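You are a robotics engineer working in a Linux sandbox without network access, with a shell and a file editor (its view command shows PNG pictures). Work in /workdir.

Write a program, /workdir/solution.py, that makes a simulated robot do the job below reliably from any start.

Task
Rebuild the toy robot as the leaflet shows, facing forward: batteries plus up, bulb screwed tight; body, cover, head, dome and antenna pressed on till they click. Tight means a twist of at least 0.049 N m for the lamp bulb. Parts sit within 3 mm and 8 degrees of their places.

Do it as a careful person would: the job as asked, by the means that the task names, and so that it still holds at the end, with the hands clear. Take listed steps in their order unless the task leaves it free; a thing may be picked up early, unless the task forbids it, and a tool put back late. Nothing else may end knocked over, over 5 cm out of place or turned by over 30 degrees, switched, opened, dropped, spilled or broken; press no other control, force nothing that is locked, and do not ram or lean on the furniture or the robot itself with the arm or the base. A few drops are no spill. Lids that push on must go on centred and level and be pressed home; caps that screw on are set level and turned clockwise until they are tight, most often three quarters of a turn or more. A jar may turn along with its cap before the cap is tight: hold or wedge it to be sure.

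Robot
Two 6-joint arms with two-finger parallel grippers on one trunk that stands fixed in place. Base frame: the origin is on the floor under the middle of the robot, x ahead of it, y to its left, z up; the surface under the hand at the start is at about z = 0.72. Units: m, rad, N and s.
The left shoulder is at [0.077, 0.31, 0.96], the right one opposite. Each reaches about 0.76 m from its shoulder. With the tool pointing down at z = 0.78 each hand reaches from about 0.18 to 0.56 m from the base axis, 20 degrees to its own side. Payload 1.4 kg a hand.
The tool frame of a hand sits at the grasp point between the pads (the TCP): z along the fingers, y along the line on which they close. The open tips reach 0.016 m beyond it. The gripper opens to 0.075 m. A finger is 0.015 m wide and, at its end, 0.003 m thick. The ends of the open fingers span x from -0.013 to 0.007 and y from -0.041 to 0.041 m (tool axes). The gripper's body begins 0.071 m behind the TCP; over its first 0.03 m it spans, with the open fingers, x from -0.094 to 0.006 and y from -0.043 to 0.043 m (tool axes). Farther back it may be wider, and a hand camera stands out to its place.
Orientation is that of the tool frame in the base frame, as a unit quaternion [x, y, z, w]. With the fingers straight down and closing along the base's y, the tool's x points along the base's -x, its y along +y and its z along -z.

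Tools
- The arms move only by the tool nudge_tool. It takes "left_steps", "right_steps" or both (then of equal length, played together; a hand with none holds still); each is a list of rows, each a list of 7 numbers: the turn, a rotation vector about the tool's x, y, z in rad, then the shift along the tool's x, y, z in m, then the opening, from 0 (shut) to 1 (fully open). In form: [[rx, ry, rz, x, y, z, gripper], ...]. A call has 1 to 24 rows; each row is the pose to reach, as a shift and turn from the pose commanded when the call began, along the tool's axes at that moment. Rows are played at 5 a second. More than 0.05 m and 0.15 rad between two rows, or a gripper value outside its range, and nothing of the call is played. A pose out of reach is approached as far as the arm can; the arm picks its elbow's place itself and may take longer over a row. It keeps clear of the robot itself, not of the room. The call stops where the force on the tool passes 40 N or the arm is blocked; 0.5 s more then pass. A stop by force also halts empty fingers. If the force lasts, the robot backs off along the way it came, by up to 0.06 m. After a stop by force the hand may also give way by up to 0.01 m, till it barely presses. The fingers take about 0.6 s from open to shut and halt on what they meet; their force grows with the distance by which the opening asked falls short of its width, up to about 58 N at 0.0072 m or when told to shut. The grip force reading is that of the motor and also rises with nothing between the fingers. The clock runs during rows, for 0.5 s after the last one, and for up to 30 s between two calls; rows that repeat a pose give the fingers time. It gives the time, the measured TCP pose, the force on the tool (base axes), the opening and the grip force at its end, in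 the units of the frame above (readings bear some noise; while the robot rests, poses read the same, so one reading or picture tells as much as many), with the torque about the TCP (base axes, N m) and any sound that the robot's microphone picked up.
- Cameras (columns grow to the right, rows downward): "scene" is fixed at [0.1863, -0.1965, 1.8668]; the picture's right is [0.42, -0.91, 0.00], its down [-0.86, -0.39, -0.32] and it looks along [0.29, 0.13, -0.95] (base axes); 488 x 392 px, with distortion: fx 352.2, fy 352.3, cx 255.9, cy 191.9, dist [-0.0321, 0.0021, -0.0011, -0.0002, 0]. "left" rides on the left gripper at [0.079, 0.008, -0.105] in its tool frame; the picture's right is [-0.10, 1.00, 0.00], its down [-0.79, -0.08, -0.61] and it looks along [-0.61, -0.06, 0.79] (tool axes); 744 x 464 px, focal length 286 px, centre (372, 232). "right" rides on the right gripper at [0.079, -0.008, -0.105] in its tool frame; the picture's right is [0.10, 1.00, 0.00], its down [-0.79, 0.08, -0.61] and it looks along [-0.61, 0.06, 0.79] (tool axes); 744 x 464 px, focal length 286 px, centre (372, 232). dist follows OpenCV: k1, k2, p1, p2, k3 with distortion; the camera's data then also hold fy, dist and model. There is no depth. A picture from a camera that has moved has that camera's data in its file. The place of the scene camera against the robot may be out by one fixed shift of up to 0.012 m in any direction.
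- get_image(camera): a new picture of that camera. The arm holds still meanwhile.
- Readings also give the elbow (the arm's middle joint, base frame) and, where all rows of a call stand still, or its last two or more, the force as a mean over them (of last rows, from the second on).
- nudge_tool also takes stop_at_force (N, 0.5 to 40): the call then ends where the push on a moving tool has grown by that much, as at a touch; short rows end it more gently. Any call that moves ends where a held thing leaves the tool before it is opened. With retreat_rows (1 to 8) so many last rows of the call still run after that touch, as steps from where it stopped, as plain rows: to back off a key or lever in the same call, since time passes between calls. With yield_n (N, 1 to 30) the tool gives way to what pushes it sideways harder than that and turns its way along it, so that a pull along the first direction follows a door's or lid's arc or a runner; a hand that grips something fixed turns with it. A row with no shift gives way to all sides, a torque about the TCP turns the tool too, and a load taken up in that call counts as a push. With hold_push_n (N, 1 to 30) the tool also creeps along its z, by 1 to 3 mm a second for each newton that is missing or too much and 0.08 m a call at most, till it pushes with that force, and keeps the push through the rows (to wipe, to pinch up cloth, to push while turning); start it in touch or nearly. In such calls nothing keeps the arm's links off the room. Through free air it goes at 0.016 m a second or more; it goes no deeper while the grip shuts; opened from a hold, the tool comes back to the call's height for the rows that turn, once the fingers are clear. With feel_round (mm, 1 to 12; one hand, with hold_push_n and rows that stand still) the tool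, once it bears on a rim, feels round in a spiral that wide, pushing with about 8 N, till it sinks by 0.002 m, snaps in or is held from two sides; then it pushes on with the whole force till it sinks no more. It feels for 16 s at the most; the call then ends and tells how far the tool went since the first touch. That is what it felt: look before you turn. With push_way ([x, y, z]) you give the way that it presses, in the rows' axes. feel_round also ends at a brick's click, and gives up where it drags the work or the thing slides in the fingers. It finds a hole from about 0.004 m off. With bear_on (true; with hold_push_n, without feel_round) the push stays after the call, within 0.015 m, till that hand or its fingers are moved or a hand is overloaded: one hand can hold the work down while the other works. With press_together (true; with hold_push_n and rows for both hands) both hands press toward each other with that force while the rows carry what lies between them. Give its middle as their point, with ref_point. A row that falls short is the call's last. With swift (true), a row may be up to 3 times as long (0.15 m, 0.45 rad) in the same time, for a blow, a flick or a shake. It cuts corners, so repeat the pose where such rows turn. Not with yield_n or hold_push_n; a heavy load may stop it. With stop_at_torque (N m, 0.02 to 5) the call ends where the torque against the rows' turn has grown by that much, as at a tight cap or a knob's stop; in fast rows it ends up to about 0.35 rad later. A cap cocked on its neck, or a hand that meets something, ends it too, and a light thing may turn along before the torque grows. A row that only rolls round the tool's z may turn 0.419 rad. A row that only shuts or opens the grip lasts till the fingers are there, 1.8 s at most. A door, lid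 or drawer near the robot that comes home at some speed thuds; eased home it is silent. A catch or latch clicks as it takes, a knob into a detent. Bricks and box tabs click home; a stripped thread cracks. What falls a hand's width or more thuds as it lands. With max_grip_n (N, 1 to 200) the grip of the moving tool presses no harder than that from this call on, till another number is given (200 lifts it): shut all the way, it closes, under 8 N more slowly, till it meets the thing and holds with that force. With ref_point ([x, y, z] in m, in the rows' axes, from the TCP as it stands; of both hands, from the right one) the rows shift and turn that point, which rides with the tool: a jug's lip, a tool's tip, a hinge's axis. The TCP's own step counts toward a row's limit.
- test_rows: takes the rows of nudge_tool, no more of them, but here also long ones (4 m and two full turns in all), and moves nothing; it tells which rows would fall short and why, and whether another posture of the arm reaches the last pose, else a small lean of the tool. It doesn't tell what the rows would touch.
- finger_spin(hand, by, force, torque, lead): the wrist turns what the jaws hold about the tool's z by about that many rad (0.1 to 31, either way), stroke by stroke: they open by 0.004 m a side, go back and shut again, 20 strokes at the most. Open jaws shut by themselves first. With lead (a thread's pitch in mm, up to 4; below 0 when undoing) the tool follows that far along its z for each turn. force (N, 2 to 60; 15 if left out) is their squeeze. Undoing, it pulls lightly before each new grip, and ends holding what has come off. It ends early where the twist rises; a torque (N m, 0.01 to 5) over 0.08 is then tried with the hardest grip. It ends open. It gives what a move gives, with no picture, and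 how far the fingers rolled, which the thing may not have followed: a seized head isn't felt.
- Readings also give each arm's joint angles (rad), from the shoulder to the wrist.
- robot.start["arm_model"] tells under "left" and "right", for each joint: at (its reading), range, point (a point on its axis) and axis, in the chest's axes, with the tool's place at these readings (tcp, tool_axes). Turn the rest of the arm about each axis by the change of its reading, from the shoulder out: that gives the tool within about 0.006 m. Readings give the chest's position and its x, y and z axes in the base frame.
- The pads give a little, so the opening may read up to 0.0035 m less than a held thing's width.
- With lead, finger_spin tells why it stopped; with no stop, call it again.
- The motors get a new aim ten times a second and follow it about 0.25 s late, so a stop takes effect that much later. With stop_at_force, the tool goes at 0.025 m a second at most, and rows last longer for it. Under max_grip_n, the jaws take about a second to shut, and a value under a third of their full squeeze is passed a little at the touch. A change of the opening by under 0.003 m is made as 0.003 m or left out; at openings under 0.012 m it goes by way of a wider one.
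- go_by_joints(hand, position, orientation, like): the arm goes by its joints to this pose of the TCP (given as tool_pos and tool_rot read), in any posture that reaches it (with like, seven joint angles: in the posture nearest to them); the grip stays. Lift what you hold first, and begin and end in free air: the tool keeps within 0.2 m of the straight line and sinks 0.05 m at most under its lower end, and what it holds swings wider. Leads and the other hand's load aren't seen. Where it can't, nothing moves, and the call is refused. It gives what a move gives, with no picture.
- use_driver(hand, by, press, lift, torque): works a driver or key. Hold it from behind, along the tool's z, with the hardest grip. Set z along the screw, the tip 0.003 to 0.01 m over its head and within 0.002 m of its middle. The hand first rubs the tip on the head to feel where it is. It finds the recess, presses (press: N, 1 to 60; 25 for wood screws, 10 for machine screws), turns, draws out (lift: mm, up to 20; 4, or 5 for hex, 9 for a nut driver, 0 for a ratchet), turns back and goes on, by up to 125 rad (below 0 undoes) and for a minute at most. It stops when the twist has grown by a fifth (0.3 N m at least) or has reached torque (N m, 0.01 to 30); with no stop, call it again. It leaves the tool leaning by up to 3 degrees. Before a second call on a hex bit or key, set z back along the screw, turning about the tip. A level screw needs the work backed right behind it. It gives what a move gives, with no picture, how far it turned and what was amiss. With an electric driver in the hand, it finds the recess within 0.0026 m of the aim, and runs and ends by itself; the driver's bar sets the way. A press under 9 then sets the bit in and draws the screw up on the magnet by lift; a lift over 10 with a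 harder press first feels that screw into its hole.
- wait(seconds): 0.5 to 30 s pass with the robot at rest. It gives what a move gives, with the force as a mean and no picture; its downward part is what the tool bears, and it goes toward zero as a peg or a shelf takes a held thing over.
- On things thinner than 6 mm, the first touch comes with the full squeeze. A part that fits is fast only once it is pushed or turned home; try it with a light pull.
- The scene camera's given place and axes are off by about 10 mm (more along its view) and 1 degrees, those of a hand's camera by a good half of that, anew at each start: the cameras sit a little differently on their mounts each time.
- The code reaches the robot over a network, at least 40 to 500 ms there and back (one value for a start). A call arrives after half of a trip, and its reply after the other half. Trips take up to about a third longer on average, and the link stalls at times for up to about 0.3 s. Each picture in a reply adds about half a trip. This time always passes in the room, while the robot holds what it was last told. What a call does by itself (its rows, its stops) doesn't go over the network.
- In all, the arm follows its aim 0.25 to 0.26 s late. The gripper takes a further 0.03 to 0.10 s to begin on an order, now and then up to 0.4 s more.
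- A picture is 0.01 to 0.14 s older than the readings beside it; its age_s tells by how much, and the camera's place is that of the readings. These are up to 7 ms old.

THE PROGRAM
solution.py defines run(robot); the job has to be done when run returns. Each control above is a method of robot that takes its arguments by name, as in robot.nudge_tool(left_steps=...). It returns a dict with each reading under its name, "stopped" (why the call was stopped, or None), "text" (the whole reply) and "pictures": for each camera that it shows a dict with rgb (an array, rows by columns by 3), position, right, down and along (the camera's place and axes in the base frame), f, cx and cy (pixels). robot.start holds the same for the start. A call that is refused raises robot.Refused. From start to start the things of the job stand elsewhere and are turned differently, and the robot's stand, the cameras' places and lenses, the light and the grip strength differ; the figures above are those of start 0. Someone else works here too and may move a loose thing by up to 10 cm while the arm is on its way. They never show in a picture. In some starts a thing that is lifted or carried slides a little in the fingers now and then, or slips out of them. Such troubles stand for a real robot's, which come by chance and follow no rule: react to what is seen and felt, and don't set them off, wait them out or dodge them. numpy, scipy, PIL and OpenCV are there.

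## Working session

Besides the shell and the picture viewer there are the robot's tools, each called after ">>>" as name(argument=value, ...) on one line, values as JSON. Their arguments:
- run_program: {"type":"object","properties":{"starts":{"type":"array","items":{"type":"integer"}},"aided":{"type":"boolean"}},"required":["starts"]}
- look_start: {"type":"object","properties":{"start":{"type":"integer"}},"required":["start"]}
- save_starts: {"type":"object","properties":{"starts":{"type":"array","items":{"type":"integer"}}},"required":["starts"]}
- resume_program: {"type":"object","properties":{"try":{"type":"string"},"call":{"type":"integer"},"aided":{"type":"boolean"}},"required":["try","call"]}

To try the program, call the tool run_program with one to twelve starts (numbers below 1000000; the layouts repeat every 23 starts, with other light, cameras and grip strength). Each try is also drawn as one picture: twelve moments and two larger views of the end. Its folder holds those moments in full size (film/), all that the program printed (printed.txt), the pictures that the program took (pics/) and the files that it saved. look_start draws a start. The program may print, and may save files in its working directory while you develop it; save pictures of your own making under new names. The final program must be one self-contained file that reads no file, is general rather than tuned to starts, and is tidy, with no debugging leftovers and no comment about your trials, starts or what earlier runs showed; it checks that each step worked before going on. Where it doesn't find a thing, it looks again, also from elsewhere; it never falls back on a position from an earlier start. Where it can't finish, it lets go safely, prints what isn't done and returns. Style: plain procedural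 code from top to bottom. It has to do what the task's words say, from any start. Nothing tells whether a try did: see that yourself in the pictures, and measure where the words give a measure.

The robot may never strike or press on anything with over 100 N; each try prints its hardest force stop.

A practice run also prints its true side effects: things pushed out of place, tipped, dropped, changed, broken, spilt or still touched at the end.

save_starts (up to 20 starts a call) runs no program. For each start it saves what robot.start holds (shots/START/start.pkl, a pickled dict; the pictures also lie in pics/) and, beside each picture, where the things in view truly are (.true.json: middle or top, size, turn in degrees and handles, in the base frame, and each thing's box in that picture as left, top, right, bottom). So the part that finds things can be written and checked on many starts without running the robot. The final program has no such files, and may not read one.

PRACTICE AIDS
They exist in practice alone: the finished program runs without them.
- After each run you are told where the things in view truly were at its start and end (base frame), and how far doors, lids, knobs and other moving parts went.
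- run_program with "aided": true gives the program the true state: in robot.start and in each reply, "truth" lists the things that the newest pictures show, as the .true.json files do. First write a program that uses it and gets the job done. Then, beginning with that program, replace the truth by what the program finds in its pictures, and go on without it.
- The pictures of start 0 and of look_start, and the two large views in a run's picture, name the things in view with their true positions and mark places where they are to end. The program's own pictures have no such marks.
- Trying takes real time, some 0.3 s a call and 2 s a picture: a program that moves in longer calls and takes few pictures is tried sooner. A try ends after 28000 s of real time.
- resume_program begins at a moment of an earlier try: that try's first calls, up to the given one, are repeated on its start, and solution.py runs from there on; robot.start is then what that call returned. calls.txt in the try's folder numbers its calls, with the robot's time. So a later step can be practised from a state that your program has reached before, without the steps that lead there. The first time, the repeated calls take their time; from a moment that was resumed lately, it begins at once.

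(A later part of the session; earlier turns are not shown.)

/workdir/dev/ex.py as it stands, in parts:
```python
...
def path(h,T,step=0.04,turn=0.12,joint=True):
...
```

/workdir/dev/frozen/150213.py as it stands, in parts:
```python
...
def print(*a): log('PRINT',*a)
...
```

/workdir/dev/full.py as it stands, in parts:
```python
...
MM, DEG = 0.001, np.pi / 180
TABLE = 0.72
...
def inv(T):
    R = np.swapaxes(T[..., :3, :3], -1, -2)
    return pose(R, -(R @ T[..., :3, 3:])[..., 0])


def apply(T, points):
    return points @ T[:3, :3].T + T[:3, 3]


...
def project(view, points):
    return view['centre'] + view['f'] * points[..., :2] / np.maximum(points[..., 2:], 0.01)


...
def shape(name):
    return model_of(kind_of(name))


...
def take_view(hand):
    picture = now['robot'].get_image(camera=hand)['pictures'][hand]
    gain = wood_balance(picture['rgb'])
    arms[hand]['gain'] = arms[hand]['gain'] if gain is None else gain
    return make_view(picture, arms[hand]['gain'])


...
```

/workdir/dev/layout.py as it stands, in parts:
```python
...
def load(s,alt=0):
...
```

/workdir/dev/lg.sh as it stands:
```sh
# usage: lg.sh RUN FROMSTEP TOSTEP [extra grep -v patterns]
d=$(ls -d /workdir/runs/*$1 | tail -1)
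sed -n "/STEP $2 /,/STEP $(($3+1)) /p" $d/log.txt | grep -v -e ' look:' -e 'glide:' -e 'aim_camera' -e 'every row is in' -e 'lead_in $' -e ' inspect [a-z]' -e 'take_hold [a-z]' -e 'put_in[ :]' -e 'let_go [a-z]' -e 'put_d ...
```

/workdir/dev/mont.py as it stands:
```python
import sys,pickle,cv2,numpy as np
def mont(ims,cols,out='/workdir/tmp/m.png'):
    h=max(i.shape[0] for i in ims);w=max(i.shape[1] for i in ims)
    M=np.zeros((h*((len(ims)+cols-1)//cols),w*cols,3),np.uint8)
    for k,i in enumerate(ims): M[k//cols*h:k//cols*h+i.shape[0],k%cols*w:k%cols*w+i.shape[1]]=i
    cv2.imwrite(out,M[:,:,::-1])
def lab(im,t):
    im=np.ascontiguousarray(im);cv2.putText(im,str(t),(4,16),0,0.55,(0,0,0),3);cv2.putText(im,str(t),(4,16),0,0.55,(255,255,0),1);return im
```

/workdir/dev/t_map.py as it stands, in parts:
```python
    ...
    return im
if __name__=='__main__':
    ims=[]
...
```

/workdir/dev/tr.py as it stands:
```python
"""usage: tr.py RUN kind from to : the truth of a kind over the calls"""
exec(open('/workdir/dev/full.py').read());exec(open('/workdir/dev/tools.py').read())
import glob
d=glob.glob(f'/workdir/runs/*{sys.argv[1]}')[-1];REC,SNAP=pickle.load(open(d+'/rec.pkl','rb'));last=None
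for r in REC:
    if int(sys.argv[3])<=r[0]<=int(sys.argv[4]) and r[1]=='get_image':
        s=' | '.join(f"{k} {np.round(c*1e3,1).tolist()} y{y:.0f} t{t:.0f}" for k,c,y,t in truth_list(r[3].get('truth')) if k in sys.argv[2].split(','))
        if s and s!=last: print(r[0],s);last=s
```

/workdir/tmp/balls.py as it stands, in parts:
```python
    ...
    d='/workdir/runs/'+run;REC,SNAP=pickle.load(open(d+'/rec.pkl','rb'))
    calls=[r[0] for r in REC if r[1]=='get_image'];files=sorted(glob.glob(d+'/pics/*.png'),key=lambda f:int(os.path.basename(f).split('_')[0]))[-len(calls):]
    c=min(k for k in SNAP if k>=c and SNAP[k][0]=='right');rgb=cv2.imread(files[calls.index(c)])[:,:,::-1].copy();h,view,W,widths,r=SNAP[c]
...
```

View /workdir/tmp/m.png

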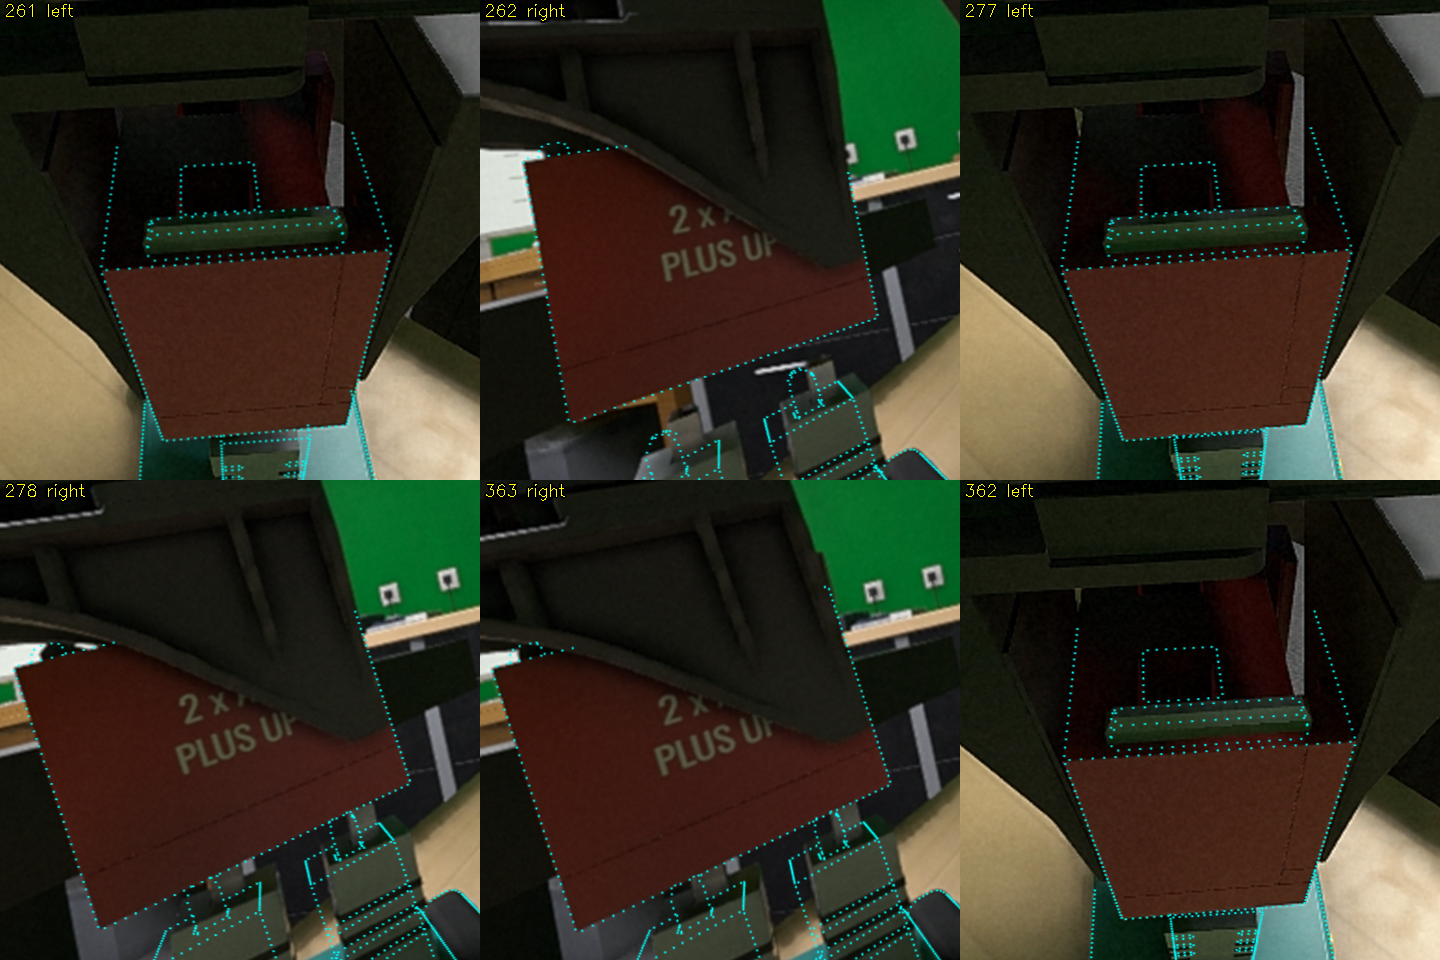

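```bash
cd /workdir && W=170 bash dev/lg.sh 016_start9 3 3 'bring' 'recover' | head -50; echo; W=170 bash dev/lg.sh 016_start19 3 3 'bring' recover | head -60
```

```text
[211] ======== STEP 3 ('body', 'base', (0, 0, 80), 0)
[216] inspect: body True doubt 2.6 rivals 0 est [520, 28, 762] y-75 t90 true [517, 33, 762] y-75 t90
[216] plan: body cost 6.3 left w70 lean 38>52 last False to [0.4  0.41 0.76] pad [-6. 15. 35.]
[229] take_hold: width 69.7/70.0 force 33.2 off [-0.0 -0.0 0.0 -0.2 0.0 0.8]
[231] check_hold body 0.83 moved [-0.3 0.5 -0.1 0.2 -0.2 -1.1] w69.7 est [521, 28, 792] y-75 t90 true [518, 32, 792] y-75 t90
[231] plan: body cost 5.1 left w70 lean 38>52 last False to [0.4  0.41 0.76] pad [-6. 14. 35.]
[235] check_hold body 0.85 moved [0.1 -0.8 0.1 -0.5 0.1 1.0] w69.7 est [357, 419, 778] y-141 t89 true [356, 423, 776] y-146 t89
[238] TEXT nudge_tool heard: thud
[239] let_go: est [360, 421, 761] y53 t90 true [356, 423, 776] y-146 t89
[244] inspect: body False doubt 6.7 rivals 0 est [361, 421, 760] y60 t90 true [214, -440, 37] y78 t0
[244] survey 
[288] inspect: body False doubt 6.4 rivals 0 est [360, 421, 760] y58 t90 true [214, -440, 37] y78 t0
[288] survey 
[331] inspect: body False doubt 6.4 rivals 0 est [360, 422, 760] y58 t90 true [214, -440, 37] y78 t0
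[331] survey 
[371] PRINT Trying again: no body is to be seen.
[374] inspect: body False doubt 6.3 rivals 0 est [360, 422, 760] y58 t90 true [214, -440, 37] y78 t0
[374] survey 
[417] inspect: body False doubt 6.3 rivals 0 est [360, 422, 760] y58 t90 true [214, -440, 37] y78 t0
[417] survey 
[460] inspect: body False doubt 6.3 rivals 0 est [360, 422, 760] y58 t90 true [214, -440, 37] y78 t0
[460] survey 
[500] PRINT Trying again: no body is to be seen.
[503] inspect: body False doubt 6.3 rivals 0 est [360, 422, 760] y59 t90 true [214, -440, 37] y78 t0
[503] survey 
[546] inspect: body False doubt 6.3 rivals 0 est [360, 422, 760] y59 t90 true [214, -440, 37] y78 t0
[546] survey 
[589] inspect: body False doubt 6.3 rivals 0 est [360, 422, 760] y59 t90 true [214, -440, 37] y78 t0
[589] survey 
[629] PRINT Trying again: no body is to be seen.
[632] inspect: body False doubt 6.3 rivals 0 est [360, 422, 760] y59 t90 true [214, -440, 37] y78 t0
[632] survey 
[675] inspect: body False doubt 6.3 rivals 0 est [360, 422, 760] y60 t90 true [214, -440, 37] y78 t0
[675] survey 
[718] inspect: body False doubt 6.3 rivals 0 est [360, 422, 760] y59 t90 true [214, -440, 37] y78 t0
[718] survey 
[758] PRINT Trying again: no body is to be seen.
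[761] inspect: body False doubt 6.3 rivals 0 est [360, 422, 760] y60 t90 true [214, -440, 37] y78 t0
[761] survey 
[804] inspect: body False doubt 6.3 rivals 0 est [360, 422, 760] y60 t90 true [214, -440, 37] y78 t0
[804] survey 
[847] inspect: body False doubt 6.3 rivals 0 est [360, 422, 760] y60 t90 true [214, -440, 37] y78 t0
[847] survey 
[887] PRINT Trying again: no body is to be seen.

[195] ======== STEP 3 ('body', 'base', (0, 0, 80), 0)
[198] inspect: body True doubt 4.6 rivals 0 est [572, 79, 762] y-20 t90 true [584, 82, 762] y-20 t90
[198] plan: body cost 6.2 left w70 lean 37>52 last False to [0.4  0.41 0.76] pad [-6. 15. 35.]
[210] take_hold: width 69.4/70.0 force 35.0 off [-0.0 0.2 -0.0 -0.6 0.0 -0.3]
[212] check_hold body 0.78 moved [-0.2 -0.5 -0.3 -0.1 0.1 -0.9] w69.4 est [575, 78, 794] y-20 t90 true [586, 81, 792] y-20 t90
[212] plan: body cost 5.2 left w69 lean 38>53 last False to [0.4  0.41 0.76] pad [-6. 13. 35.]
[216] check_hold body 0.79 moved [-0.1 0.9 -0.0 0.3 0.0 -0.3] w69.4 est [360, 421, 781] y63 t90 true [370, 425, 780] y107 t90
[220] let_go: est [360, 421, 760] y52 t90 true [370, 425, 780] y107 t90
[225] inspect: body True doubt 4.4 rivals 0 est [360, 422, 759] y12 t90 true [371, 425, 759] y-2 t90
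[225] plan: body cost 1.3 left w52 lean 60>30 last True to [ 0.32 -0.04  0.8 ] pad [-30.   0.  37.]
[228] PRINT Trying again: the left arm has no clear way.
[231] inspect: body True doubt 4.4 rivals 0 est [360, 422, 759] y-2 t90 true [371, 425, 759] y-2 t90
[231] plan: body cost 2.3 left w52 lean 60>30 last True to [ 0.32 -0.04  0.8 ] pad [-30.   0.  37.]
[231] PRINT Trying again: the left arm has no clear way.
[234] inspect: body True doubt 4.4 rivals 0 est [360, 422, 759] y-9 t90 true [371, 425, 759] y-2 t90
[234] plan: body cost 2.4 left w52 lean 45>45 last True to [ 0.32 -0.04  0.8 ] pad [-31.   0.  37.]
[240] take_hold: width 52.6/52.3 force 35.3 off [-0.0 0.1 0.1 -1.2 0.0 -0.3]
[242] check_hold body 0.62 moved [-0.2 -0.9 -0.3 -1.4 -0.0 -1.2] w52.6 est [360, 422, 790] y-33 t91 true [370, 425, 788] y-142 t90
[242] plan: body cost 1.9 left w53 lean 45>46 last True to [ 0.32 -0.04  0.8 ] pad [-28.  -0.  38.]
[246] check_hold body 0.49 moved [-0.0 -1.5 0.1 -0.8 0.1 0.0] w52.6 est [320, -38, 862] y-135 t1 true [329, -37, 857] y-136 t5
[250] off [1.3 3.3 -2.2 -1.7 -3.1 22.1] doubt 1.29
[256] off [-0.4 0.5 0.7 -1.4 0.6 18.1] doubt 1.04
[260] dip: 8.4 z 814.4 F[-0.5, -0.2, -0.4]
[262] off [-0.2 0.5 0.5 0.1 0.7 15.7] doubt 0.96
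[263] dip: -2.2 z 815.1 F[2.7, -0.7, -1.8]
[265] dip: 8.3 z 814.5 F[-3.6, 1.1, 0.4]
[267] off [-0.1 0.2 0.6 -0.0 0.4 15.8] doubt 0.92
[268] dip: -2.2 z 815.4 F[2.4, -0.7, -1.6]
[270] dip: 8.5 z 814.0 F[0.6, 0.1, 0.2]
[272] off [-0.6 -0.6 1.0 0.2 -0.1 15.4] doubt 0.90
[273] dip: -2.2 z 815.2 F[3.1, -0.9, -2.1]
[276] dip: 8.1 z 814.3 F[-2.5, 1.2, -0.4]
[278] off [-0.1 -1.3 0.7 0.3 -0.9 15.3] doubt 0.88
[279] dip: -2.2 z 815.5 F[3.2, -1.5, -0.9]
[285] dip: 8.7 z 814.2 F[0.4, -0.4, 1.3]
[287] off [0.1 -1.7 0.8 -0.0 -0.3 15.4] doubt 0.86
[288] dip: -2.2 z 816.8 F[-1.2, 1.4, -1.1]
[294] dip: 8.7 z 814.1 F[-6.2, 2.2, 0.4]
[296] off [0.1 -1.5 0.7 -0.1 -0.2 15.2] doubt 0.84
[297] dip: -2.2 z 815.6 F[3.2, 0.3, -1.9]
[303] dip: 8.3 z 814.0 F[-3.7, 0.7, 0.6]
[305] off [0.5 -1.4 0.6 -0.5 0.6 15.0] doubt 0.82
[306] dip: -2.2 z 815.2 F[0.1, 0.5, -1.5]
[312] dip: 8.5 z 814.1 F[-1.0, 0.4, 0.7]
[314] off [0.5 -1.5 0.4 1.1 0.2 15.1] doubt 0.81
[315] dip: -2.2 z 817.6 F[1.8, 0.1, -1.0]
[321] dip: 8.3 z 814.0 F[0.3, 0.1, 0.4]
[323] off [0.3 -0.9 0.7 -0.3 0.8 14.9] doubt 0.79
[324] dip: -2.2 z 814.7 F[2.2, -0.8, -1.9]
[330] dip: 8.5 z 814.0 F[-2.8, 1.7, -0.5]
[332] off [-0.1 -1.6 0.6 0.4 -1.4 15.0] doubt 0.79
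[333] dip: -2.2 z 814.9 F[3.1, -1.0, -2.0]
[333] PRINT Trying again: the body does not go in.
[334] plan: body cost 3.0 left w53 lean 51>49 last True to [ 0.32 -0.04  0.8 ] pad [-30.  -0.  40.]
[337] check_hold body 0.62 moved [0.0 -0.1 -0.1 -0.1 0.0 0.1] w52.6 est [322, -48, 866] y-134 t2 true [335, -42, 866] y-134 t1
[341] off [0.3 -0.2 0.6 0.5 2.9 30.1] doubt 0.76
[349] off [-0.0 -0.1 -0.2 0.6 0.2 18.3] doubt 0.63
[353] dip: 8.1 z 813.8 F[-2.7, 2.1, -0.3]
[355] off [-1.1 0.2 0.3 -0.3 0.2 14.9] doubt 0.57
[356] dip: -2.2 z 815.1 F[0.0, 1.0, -2.9]
```

```bash
cd /workdir && sed -n '/^\[352 /,/^\[356 /p' runs/016_start19/log.txt | cut -c1-190; python dev/tr.py 016_start19 body,base,leg 335 360; python dev/see.py 016_start19 348:body@0:70 349:body@0:70 355:body@0:70 261:body@0:70 262:body@0:70 354:body@0:130
```

```text
[352 619s]   bring 3 [0.1 -0.1 0.2 0.9 0.7 -2.1] > [-0.8 0.1 0.1 0.1 0.3 0.1]
[353 622s]   dip: 8.1 z 813.8 F[-2.7, 2.1, -0.3]
[354 622s]   look: l base=0.70 body=0.61
[355 622s]   look: r base=0.66 body=0.84
[355 622s]   look_at_toy: off [-1.1 0.2 0.3 -0.3 0.2 14.9] doubt 0.57
[356 624s]   dip: -2.2 z 815.1 F[0.0, 1.0, -2.9]
337 base [333.0, -36.0, 767.0] y-135 t0 | leg [347.0, -22.0, 775.0] y45 t0 | leg [319.0, -51.0, 775.0] y45 t0 | body [335.0, -42.0, 866.0] y-134 t1
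340 base [333.0, -36.0, 767.0] y-135 t0 | leg [347.0, -22.0, 775.0] y45 t0 | leg [319.0, -51.0, 775.0] y45 t0 | body [334.0, -42.0, 866.0] y-134 t1
348 base [333.0, -36.0, 767.0] y-135 t0 | leg [347.0, -22.0, 775.0] y45 t0 | leg [319.0, -51.0, 775.0] y45 t0 | body [332.0, -40.0, 855.0] y-134 t1
349 base [333.0, -36.0, 767.0] y-135 t0 | leg [347.0, -22.0, 775.0] y45 t0 | leg [319.0, -51.0, 775.0] y45 t0 | body [333.0, -40.0, 855.0] y-134 t1
354 base [333.0, -36.0, 767.0] y-135 t0 | leg [347.0, -22.0, 775.0] y45 t0 | leg [319.0, -51.0, 775.0] y45 t0 | body [334.0, -39.0, 851.0] y-134 t1
359 base [333.0, -36.0, 767.0] y-135 t0 | leg [347.0, -22.0, 775.0] y45 t0 | leg [319.0, -51.0, 775.0] y45 t0 | body [333.0, -40.0, 851.0] y-134 t1
```

View /workdir/tmp/m.png

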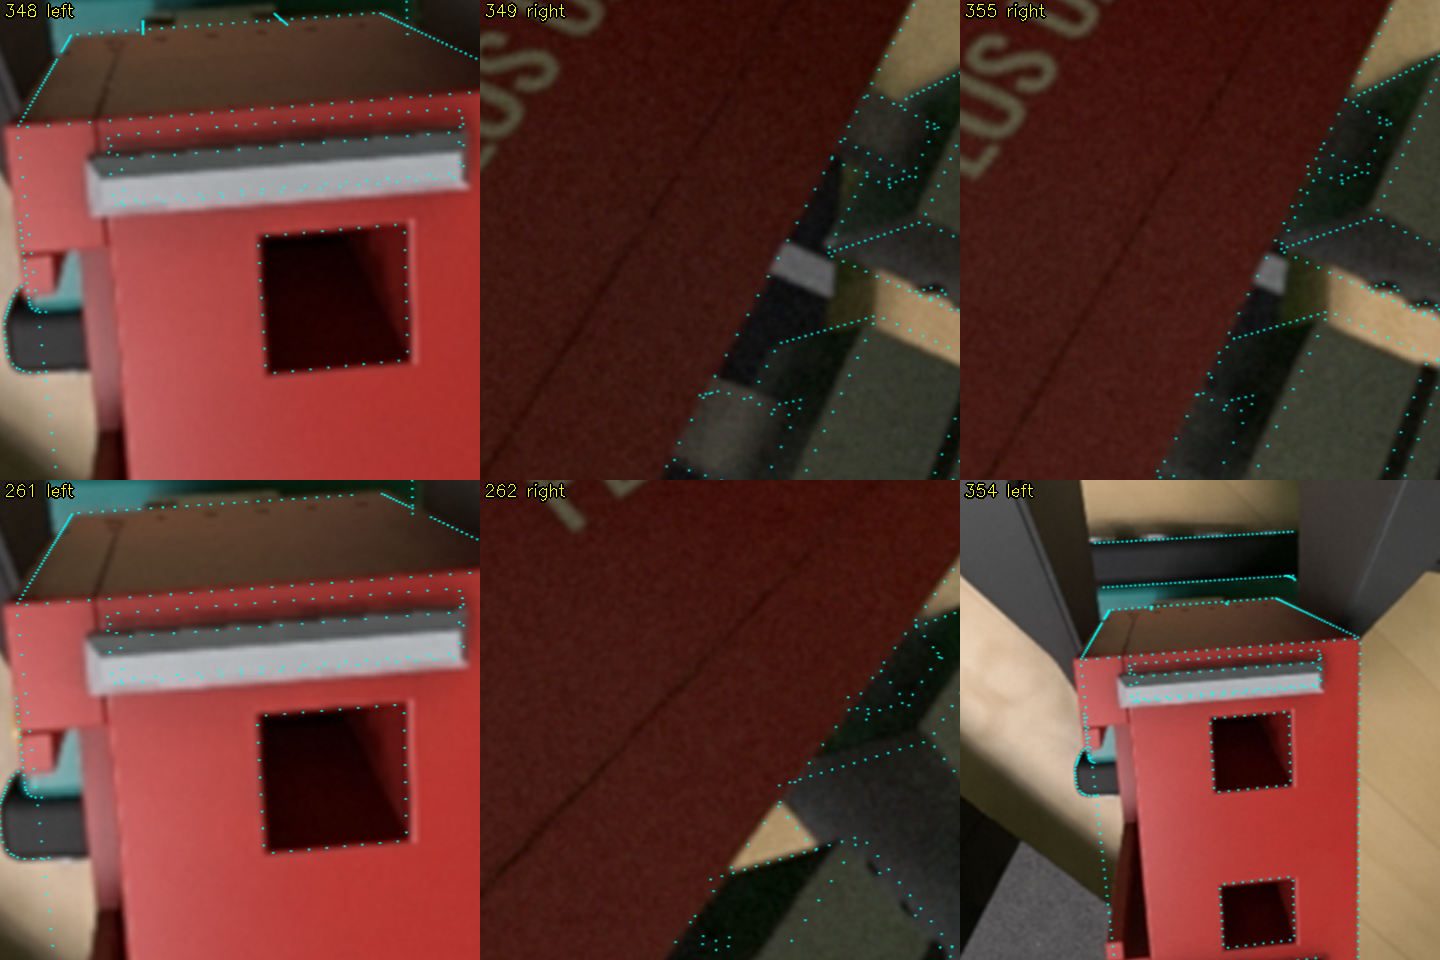

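```bash
cd /workdir && W=150 bash dev/lg.sh 016_start4 3 8 'bring' 'press: ' | grep -v -e 'dip: -2' | head -130
```

```text
[194] ======== STEP 3 ('body', 'base', (0, 0, 80), 0)
[206] inspect: body True doubt 2.4 rivals 1 est [628, -23, 762] y69 t91 true [624, -22, 762] y70 t90
[206] plan: body cost 6.7 right w70 lean 52>38 last False to [0.36 0.16 0.76] pad [-2.  8. 35.]
[220] take_hold: width 69.6/70.0 force 34.2 off [-0.0 0.2 0.1 0.2 -0.0 -0.3]
[222] check_hold body 0.78 moved [0.8 0.0 0.3 -0.3 -0.2 -0.0] w69.6 est [629, -23, 792] y68 t90 true [624, -22, 792] y70 t90
[222] plan: body cost 5.3 right w70 lean 53>37 last False to [0.36 0.16 0.76] pad [-2.  8. 35.]
[229] check_hold body 0.83 moved [-0.0 0.5 0.2 0.3 -0.1 0.1] w69.6 est [329, 131, 782] y139 t90 true [322, 132, 782] y28 t91
[233] let_go: est [327, 130, 760] y169 t90 true [322, 132, 782] y28 t91
[237] inspect: body True doubt 1.8 rivals 0 est [325, 130, 759] y132 t90 true [321, 130, 759] y122 t90
[237] plan: body cost 2.4 left w52 lean 53>38 last True to [ 0.32 -0.04  0.8 ] pad [-32.   0.  36.]
[240] PRINT Trying again: the left arm has no clear way.
[240] recover 
[243] inspect: body True doubt 1.8 rivals 0 est [325, 131, 759] y81 t90 true [321, 130, 759] y122 t90
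[243] plan: body cost 2.5 left w52 lean 45>45 last True to [ 0.32 -0.04  0.8 ] pad [-31.   0.  37.]
[249] take_hold: width 52.8/52.3 force 34.0 off [-0.0 -0.3 0.0 -0.6 0.0 1.1]
[251] check_hold body 0.61 moved [-0.7 -0.5 -1.5 -0.8 0.1 0.5] w52.8 est [326, 131, 789] y31 t91 true [321, 130, 789] y-18 t90
[251] plan: body cost 1.8 left w53 lean 45>46 last True to [ 0.32 -0.04  0.8 ] pad [-31.  -0.  39.]
[255] check_hold body 0.60 moved [-0.1 -0.1 0.1 0.0 0.0 -0.1] w52.8 est [321, -40, 865] y-135 t0 true [319, -40, 865] y-135 t2
[260] off [0.5 0.3 -0.2 -2.4 0.7 27.5] doubt 0.55
[265] off [0.0 -0.1 -0.1 -0.6 1.3 19.2] doubt 0.47
[269] dip: 9.0 z 814.4 F[-4.8, 1.7, -0.9]
[271] off [-0.6 -0.7 -0.2 1.3 -0.2 14.0] doubt 0.49
[275] dip: 8.5 z 812.9 F[0.6, 1.1, 0.0]
[277] off [-0.8 -0.1 -0.4 0.7 -1.0 12.4] doubt 0.50
[280] dip: 8.1 z 812.5 F[-2.2, 1.7, 0.3]
[282] off [-0.8 -0.3 -0.2 0.5 -0.8 12.5] doubt 0.50
[284] dip: 7.5 z 813.0 F[-1.6, 1.2, 0.3]
[286] off [-0.8 -0.4 -0.1 0.4 -0.8 12.6] doubt 0.50
[289] dip: 7.7 z 813.5 F[-3.7, 1.3, -0.7]
[291] off [-0.7 -1.2 0.0 0.8 -0.6 13.0] doubt 0.46
[298] dip: 7.9 z 813.6 F[-4.0, 1.3, -0.2]
[300] off [-0.9 -1.8 0.2 1.1 -0.3 13.3] doubt 0.45
[307] dip: 8.5 z 811.2 F[-2.8, 0.1, -0.7]
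[309] off [-1.2 -1.7 0.1 0.1 -1.7 10.8] doubt 0.46
[312] off [-0.4 -0.8 0.1 0.2 -1.0 1.8] doubt 0.43
[315] let_go: est [320, -40, 840] y-135 t1 true [317, -41, 839] y-134 t1
[317] off [-0.5 0.3 0.2 -0.4 -1.0 1.1] doubt 0.45
[317] press_on_top 
[323] dip: 7.0 z 871.6 F[0.7, -1.0, 1.3]
[328] TEXT nudge_tool heard: snap
[334] off [-0.5 0.2 0.3 -0.1 -1.0 -0.3] doubt 0.42
[334] ======== STEP 4 ('battery', 'body', (18, 4.3, 20), 0)
[337] inspect: battery 1 True doubt 1.5 rivals 0 est [497, 150, 745] y-3 t0 true [493, 149, 744] y45 t0
[337] plan: battery 1 cost 0.8 left w14 lean 7>7 last True to [ 0.31 -0.06  0.85] pad [ 0. -0. 47.]
[346] take_hold: width 13.5/14.2 force 21.2 off [-0.0 0.1 -0.0 0.9 0.0 1.7]
[348] check_hold battery 1 0.68 moved [-0.2 0.4 -0.0 0.5 -0.1 1.7] w13.5 est [497, 150, 773] y-3 t0 true [492, 150, 774] y46 t0
[348] plan: battery 1 cost 0.6 left w14 lean 7>7 last True to [ 0.31 -0.06  0.85] pad [ 0. -2. 50.]
[353] check_hold battery 1 0.69 moved [-0.1 1.1 -0.0 -0.4 0.0 0.6] w13.5 est [311, -57, 906] y-135 t1 true [308, -58, 907] y-26 t1
[357] off [0.4 0.3 0.3 0.1 -0.0 63.6] doubt 0.57
[360] off [-0.3 -0.1 -0.1 1.3 -0.6 54.0] doubt 0.49
[365] dip: 8.1 z 865.2 F[-1.5, 1.4, -0.4]
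[367] off [-1.2 0.7 -0.9 -0.4 0.1 45.4] doubt 0.55
[370] off [0.1 -0.1 -0.0 0.4 1.0 26.9] doubt 0.62
[373] let_go: est [311, -57, 871] y-135 t0 true [308, -58, 871] y-26 t1
[375] off [-0.0 -0.0 0.1 -0.1 0.0 0.1] doubt 4.54
[375] ======== STEP 5 ('battery', 'body', (-18, 4.3, 20), 0)
[379] inspect: battery 2 True doubt 1.7 rivals 0 est [548, 172, 744] y22 t1 true [543, 172, 744] y136 t0
[379] plan: battery 2 cost 0.8 left w14 lean 7>8 last True to [ 0.34 -0.03  0.85] pad [ 0. -0. 47.]
[388] take_hold: width 13.5/14.2 force 20.7 off [0.0 1.0 0.0 0.1 -0.0 1.6]
[390] check_hold battery 2 0.74 moved [-0.5 1.2 -0.1 0.0 0.0 1.7] w13.5 est [550, 171, 774] y-23 t1 true [545, 171, 775] y136 t0
[390] plan: battery 2 cost 0.6 left w14 lean 6>5 last True to [ 0.34 -0.03  0.85] pad [ 0. -0. 50.]
[394] check_hold battery 2 0.65 moved [0.0 0.5 -0.0 0.0 0.0 0.3] w13.5 est [335, -31, 905] y-135 t1 true [331, -32, 906] y-50 t1
[398] off [-0.2 0.4 0.5 1.0 -1.4 62.0] doubt 0.44
[402] off [-0.2 0.1 0.4 1.8 0.2 53.4] doubt 0.39
[406] dip: 8.9 z 864.4 F[0.6, -0.4, -1.3]
[408] off [0.2 1.2 1.9 -1.6 -2.4 45.0] doubt 1.74
[411] off [-1.9 0.6 -2.6 -0.1 0.5 29.1] doubt 0.75
[414] let_go: est [337, -32, 873] y-137 t2 true [333, -33, 872] y-53 t2
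[416] off [-0.0 0.0 0.0 0.0 0.0 0.0] doubt 4.56
[416] ======== STEP 6 ('panel', 'body', (0, -21, 9), 0)
[421] inspect: panel True doubt 2.5 rivals 0 est [475, -27, 761] y-94 t3 true [472, -19, 754] y-94 t0
[421] plan: panel cost 0.7 right w4 lean 4>8 last True to [ 0.31 -0.03  0.84] pad [ 1.  0. 54.]
[430] take_hold: width 4.0/4.0 force 23.9 off [0.0 -0.0 0.0 0.4 0.0 0.9]
[432] check_hold panel 0.68 moved [0.8 1.6 -1.6 2.0 -0.1 -0.7] w4.0 est [475, -27, 788] y-92 t4 true [472, -20, 782] y-94 t0
[432] plan: panel cost 0.7 right w4 lean 5>9 last True to [ 0.3  -0.03  0.84] pad [-1.  0. 54.]
[435] check_hold panel 0.69 moved [-0.2 0.3 -0.2 0.6 -0.0 -0.8] w4.0 est [304, -26, 912] y-134 t1 true [307, -21, 906] y-136 t4
[440] off [3.6 3.9 -1.2 -9.4 0.6 66.2] doubt 0.79
[448] off [0.5 0.1 -0.0 -1.3 -1.0 65.1] doubt 0.58
[454] dip: 8.0 z 869.4 F[-3.2, -3.3, 0.9]
[456] off [0.5 -0.5 0.6 -0.6 -0.5 60.9] doubt 0.51
[463] dip: 7.1 z 869.9 F[-2.5, -2.6, 1.2]
[465] off [0.4 -0.5 0.3 -1.1 -0.6 61.1] doubt 0.46
[472] dip: 6.9 z 869.9 F[-2.0, -3.4, 1.3]
[474] off [0.7 -0.6 0.4 -1.6 0.1 61.2] doubt 0.43
[481] dip: 7.0 z 870.0 F[-2.1, -1.9, 1.4]
[483] off [0.6 -1.1 -0.3 -0.7 -0.6 61.4] doubt 0.41
[490] dip: 7.6 z 870.1 F[-2.6, -1.9, 0.5]
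[492] off [0.4 -1.0 0.2 -1.1 -0.2 61.4] doubt 0.39
[499] dip: 7.8 z 870.0 F[-2.8, -3.4, -0.2]
[501] off [-4.5 -3.2 0.8 2.7 -2.9 64.3] doubt 1.42
[508] dip: 8.1 z 869.8 F[-3.6, -3.2, -0.7]
[510] off [-3.6 -2.8 -0.2 -0.3 -1.2 57.6] doubt 0.42
[513] off [-0.4 0.1 0.2 -0.2 -0.5 29.8] doubt 0.39
[516] let_go: est [305, -25, 869] y-135 t1 true [302, -27, 870] y-136 t1
[518] off [4.5 -0.2 0.2 0.2 5.2 14.2] doubt 1.11
[518] ======== STEP 7 ('cover', 'body', (0, 0, 70), 0)
[522] inspect: cover True doubt 2.5 rivals 0 est [554, -351, 751] y-90 t1 true [552, -350, 751] y-90 t0
[522] plan: cover cost 0.4 right w52 lean 1>0 last True to [ 0.32 -0.04  0.87] pad [ 1.  0. 21.]
[524] TEXT test_rows right hand would fall short: row 18, 19, 20 (row 18: joint 6 at its end (1 is at the shoulder); short by 0.004 m and 2.793 rad; a
[533] take_hold: width 52.5/52.0 force 37.3 off [-0.0 0.1 0.0 0.3 -0.0 0.9]
[535] check_hold cover 0.73 moved [0.2 0.2 0.1 0.1 -0.1 -0.5] w52.5 est [555, -352, 780] y-91 t0 true [553, -350, 780] y-90 t0
[535] plan: cover cost 0.0 right w52 lean 0>1 last True to [ 0.32 -0.04  0.87] pad [ 1. -0. 21.]
[538] check_hold cover 0.84 moved [-0.2 0.3 0.0 0.1 0.0 -0.4] w52.5 est [319, -41, 903] y-135 t0 true [316, -42, 903] y-134 t0
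[542] off [0.0 -0.1 -0.1 1.0 -0.4 18.4] doubt 0.44
[548] off [2.3 -0.1 -0.4 -0.2 -1.7 6.4] doubt 1.18
[554] dip: 8.5 z 872.1 F[-2.5, -3.4, -1.2]
[556] off [1.8 -0.9 -0.1 0.9 -1.2 1.1] doubt 0.80
[562] TEXT nudge_tool heard: snap
[567] off [0.9 0.0 0.1 0.6 -1.1 -0.2] doubt 0.67
[570] let_go: est [320, -41, 885] y-134 t1 true [317, -41, 885] y-134 t0
[572] off [1.0 -0.0 0.3 0.3 -0.6 -0.2] doubt 0.58
[572] press_on_top 
[578] dip: 7.0 z 901.3 F[-0.7, -1.2, 1.2]
[589] off [-0.9 -0.1 0.1 0.4 -0.5 0.1] doubt 0.60
[589] ======== STEP 8 ('arm', 'cover', (51, 0, -44), 0)
[592] inspect: arm 2 True doubt 2.3 rivals 0 est [621, -423, 780] y-90 t2 true [620, -420, 779] y-90 t2
[592] plan: arm 2 cost 2.8 right w40 lean 31>29 last True to [ 0.28 -0.08  0.83] pad [10. -3. 82.]
[599] take_hold: width 38.9/40.0 force 23.0 off [0.0 -0.0 0.0 0.6 0.0 0.9]
[601] check_hold arm 2 0.83 moved [0.2 -1.9 1.1 0.9 -0.1 -2.2] w38.9 est [622, -423, 810] y-91 t4 true [622, -421, 808] y-90 t2
[601] plan: arm 2 cost 1.2 right w39 lean 32>27 last True to [ 0.28 -0.08  0.83] pad [10. -1. 82.]
[605] check_hold arm 2 0.83 moved [-0.0 -0.6 -0.4 -0.1 0.1 1.4] w38.9 est [272, -89, 887] y-134 t1 true [269, -90, 886] y-133 t5
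[610] off [-3.8 -0.7 0.2 7.3 0.2 21.7] doubt 0.68
[616] off [0.2 0.4 -0.3 -1.1 0.1 17.0] doubt 0.53
[622] dip: 10.2 z 894.2 F[-2.5, -3.5, 3.3]
[624] off [0.4 -0.9 -0.2 -1.5 0.2 16.2] doubt 0.46
[631] dip: 10.7 z 894.8 F[-1.5, -2.4, 4.8]
[633] off [0.1 -3.0 1.2 -2.0 0.3 16.5] doubt 0.43
[640] dip: 11.0 z 895.0 F[-0.3, -0.1, 5.0]
[642] off [1.0 -5.1 1.9 -2.2 0.9 16.7] doubt 0.40
[649] dip: 11.1 z 895.2 F[1.4, 1.8, 5.5]
```

```bash
cd /workdir && cat > dev/t_table.py <<'E'
exec(open('/workdir/dev/full.py').read());exec(open('/workdir/dev/tools.py').read())
ims=[]
for s in range(23):
    p=pickle.load(open(f'shots/{s}/start.pkl','rb'))['pictures']['scene']
    x,y=np.meshgrid(np.arange(1.0,0.1,-0.006),np.arange(0.8,-1.1,-0.006),indexing='ij')
    P=(np.stack([x,y,x*0+TABLE],-1)-p['position'])@np.array([p['right'],p['down'],p['along']]).T
    u=cv2.projectPoints(P.reshape(-1,3),np.zeros(3),np.zeros(3),np.array([[p['f'],0,p['cx']],[0,p.get('fy',p['f']),p['cy']],[0,0,1]]),np.array(p.get('dist',[0]*5),float))[0].reshape(*x.shape,2).astype(np.float32)
    im=cv2.remap(p['rgb'],u,None,cv2.INTER_LINEAR)
    for a in (0.2,0.3): im[int(round((1-a)/.006)),::3]=(255,0,255)
    for b in (0.4,0,-0.4): im[::3,int(round((0.8-b)/.006))]=(255,0,255)
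    ims.append(lab(im,str(s)))
print([k for k in p if k!='rgb'])
mont(ims,4)
E
python dev/t_table.py
```

```text
['position', 'right', 'down', 'along', 'f', 'cx', 'cy', 'fy', 'dist', 'model', 'age_s']
```

View /workdir/tmp/m.png

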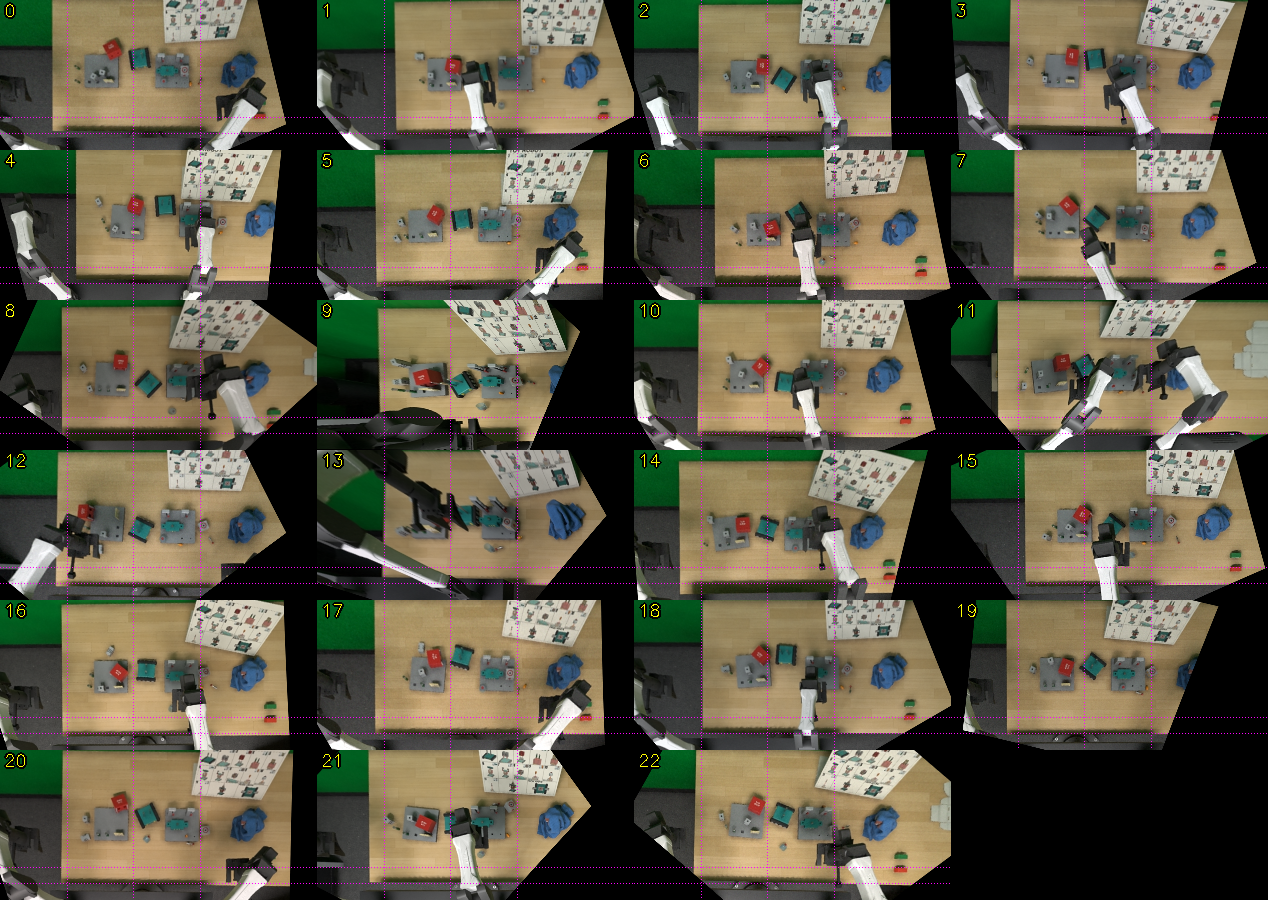

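```bash
cd /workdir && python dev/tr.py 016_start4 body,panel 435 520 | cut -c1-120 | awk 'NR%2'; python dev/see.py 016_start4 455:panel@0:90 456:panel@0:90 517:panel:90 518:panel:90 615:arm_2@55:60 616:arm_2@55:60
```

```text
435 panel [307.0, -21.0, 906.0] y-136 t4 | body [317.0, -41.0, 838.0] y-134 t0
455 panel [303.0, -26.0, 901.0] y-134 t5 | body [317.0, -41.0, 838.0] y-134 t0
473 panel [304.0, -26.0, 901.0] y-135 t4 | body [317.0, -41.0, 838.0] y-134 t0
500 panel [303.0, -26.0, 901.0] y-135 t5 | body [317.0, -41.0, 838.0] y-134 t0
512 panel [302.0, -27.0, 870.0] y-136 t1 | body [317.0, -41.0, 838.0] y-134 t0
```

View /workdir/tmp/m.png

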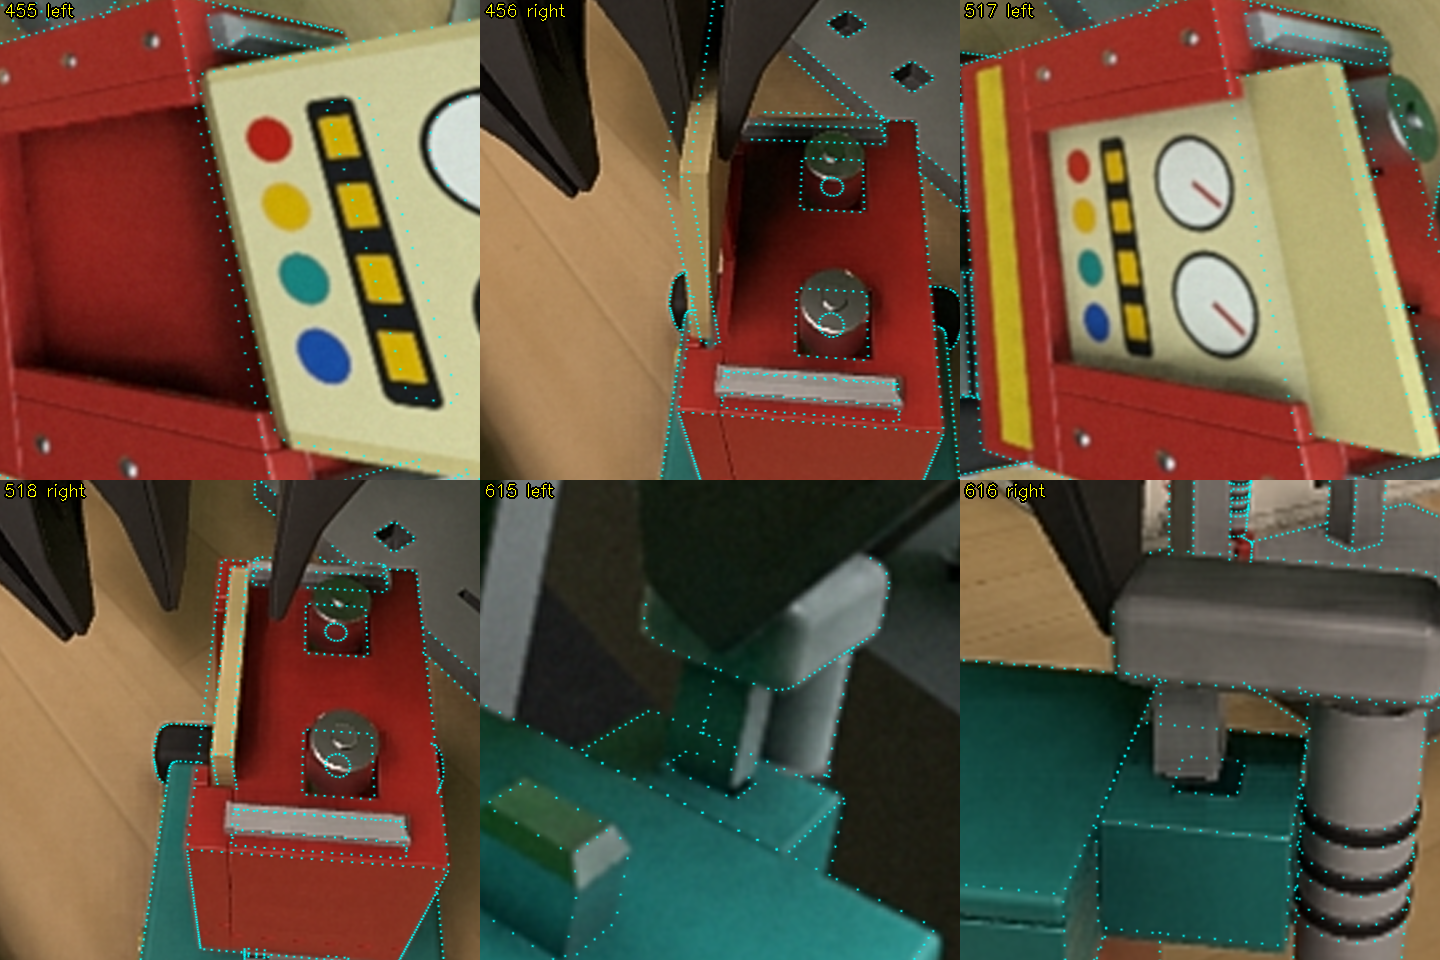

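```bash
cd /workdir && cat > dev/pl.py <<'E'
"""usage: pl.py run:call:name:axis:at:u0:u1:v0:v1 ...  rectifies a plane of a thing, with mm ticks"""
exec(open('/workdir/dev/full.py').read());exec(open('/workdir/dev/tools.py').read())
import glob
def pic(run,c):
    d=glob.glob(f'/workdir/runs/*{run}')[-1];REC,SNAP=pickle.load(open(d+'/rec.pkl','rb'))
    calls=[r[0] for r in REC if r[1]=='get_image'];files=sorted(glob.glob(d+'/pics/*.png'),key=lambda f:int(os.path.basename(f).split('_')[0]))[-len(calls):]
    c=max(k for k in SNAP if k<=c);return cv2.imread(files[calls.index(c)])[:,:,::-1],SNAP[c]
if __name__=='__main__':
  ims=[]
  for a in sys.argv[1:]:
    run,c,n,axis,*v=a.split(':');at,u0,u1,v0,v1=map(float,v);rgb,(h,view,W,_,r)=pic(run,int(c));n=n.replace('_',' ');axis='xyz'.index(axis)
    k=620/max(u1-u0,v1-v0);u,w=np.meshgrid(np.arange(int((u1-u0)*k))/k+u0,v1-np.arange(int((v1-v0)*k))/k)
    P=np.insert(np.stack([u,w],-1),axis,at,-1)*MM;uv=project(view,apply(inv(W[h+' camera'])@W[n],P)).astype(np.float32)
    im=cv2.remap(np.ascontiguousarray(rgb),uv,None,cv2.INTER_CUBIC);im=(255*(im/max(im.max(),1))**0.7).astype(np.uint8)
    for x in range(int(u0),int(u1)):
        for y in range(int(v0),int(v1)):
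            if x%5==0 and y%5==0: cv2.circle(im,(round((x-u0)*k),round((v1-y)*k)),1+(x%10==0 and y%10==0),(0,255,255) if x and y else (255,0,255),-1)
    for x in range(int(u0)//10*10,int(u1),10): cv2.putText(im,str(x),(round((x-u0)*k)-8,im.shape[0]-4),0,0.4,(255,255,0))
    for y in range(int(v0)//10*10,int(v1),10): cv2.putText(im,str(y),(2,round((v1-y)*k)+4),0,0.4,(255,255,0))
    ims.append(lab(im,a+' %.2f'%r.get(n,0)))
  mont(ims,int(os.environ.get('COLS',2)))
E
grep -h 'look:.*body=0.[89]' runs/016_start{10,4}/log.txt | grep -v -e leg -e cover | awk '{print $1,$4,$5,$6,$7}' | tr '\n' ';' | cut -c1-1500; python dev/pl.py 016_start4:517:body:y:-26.3:-45:45:-5:85 016_start4:455:body:y:-26.3:-45:45:-5:85 016_start19:354:body:z:70:-45:45:-35:35 016_start4:518:body:z:70:-45:45:-35:35
```

```text
[180 l body=0.89  ;[188 l body=0.82 tray=0.89 panel=0.83;[203 l body=0.82 panel=0.76 ;[206 l tray=0.90 body=0.87 battery;[226 r body=0.88  ;[229 r body=0.87  ;[233 r body=0.89  ;[244 r body=0.82  ;[249 r body=0.84  ;[269 r body=0.86  ;[198 r rack=0.83 body=0.89 dome=0.74;[206 r rack=0.83 body=0.88 dome=0.75;[229 r body=0.83  ;[237 l tray=0.87 body=0.80 battery;[243 l tray=0.93 body=0.80 battery;[260 r base=0.71 body=0.86 ;[265 r base=0.72 body=0.88 ;[271 r body=0.86  ;[277 r body=0.85  ;[282 r body=0.85  ;[286 r body=0.85  ;[291 r base=0.73 body=0.86 ;[300 r base=0.71 body=0.83 ;[309 r body=0.86  ;[312 r body=0.87  ;[317 r body=0.90  ;[334 r body=0.89  ;
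```

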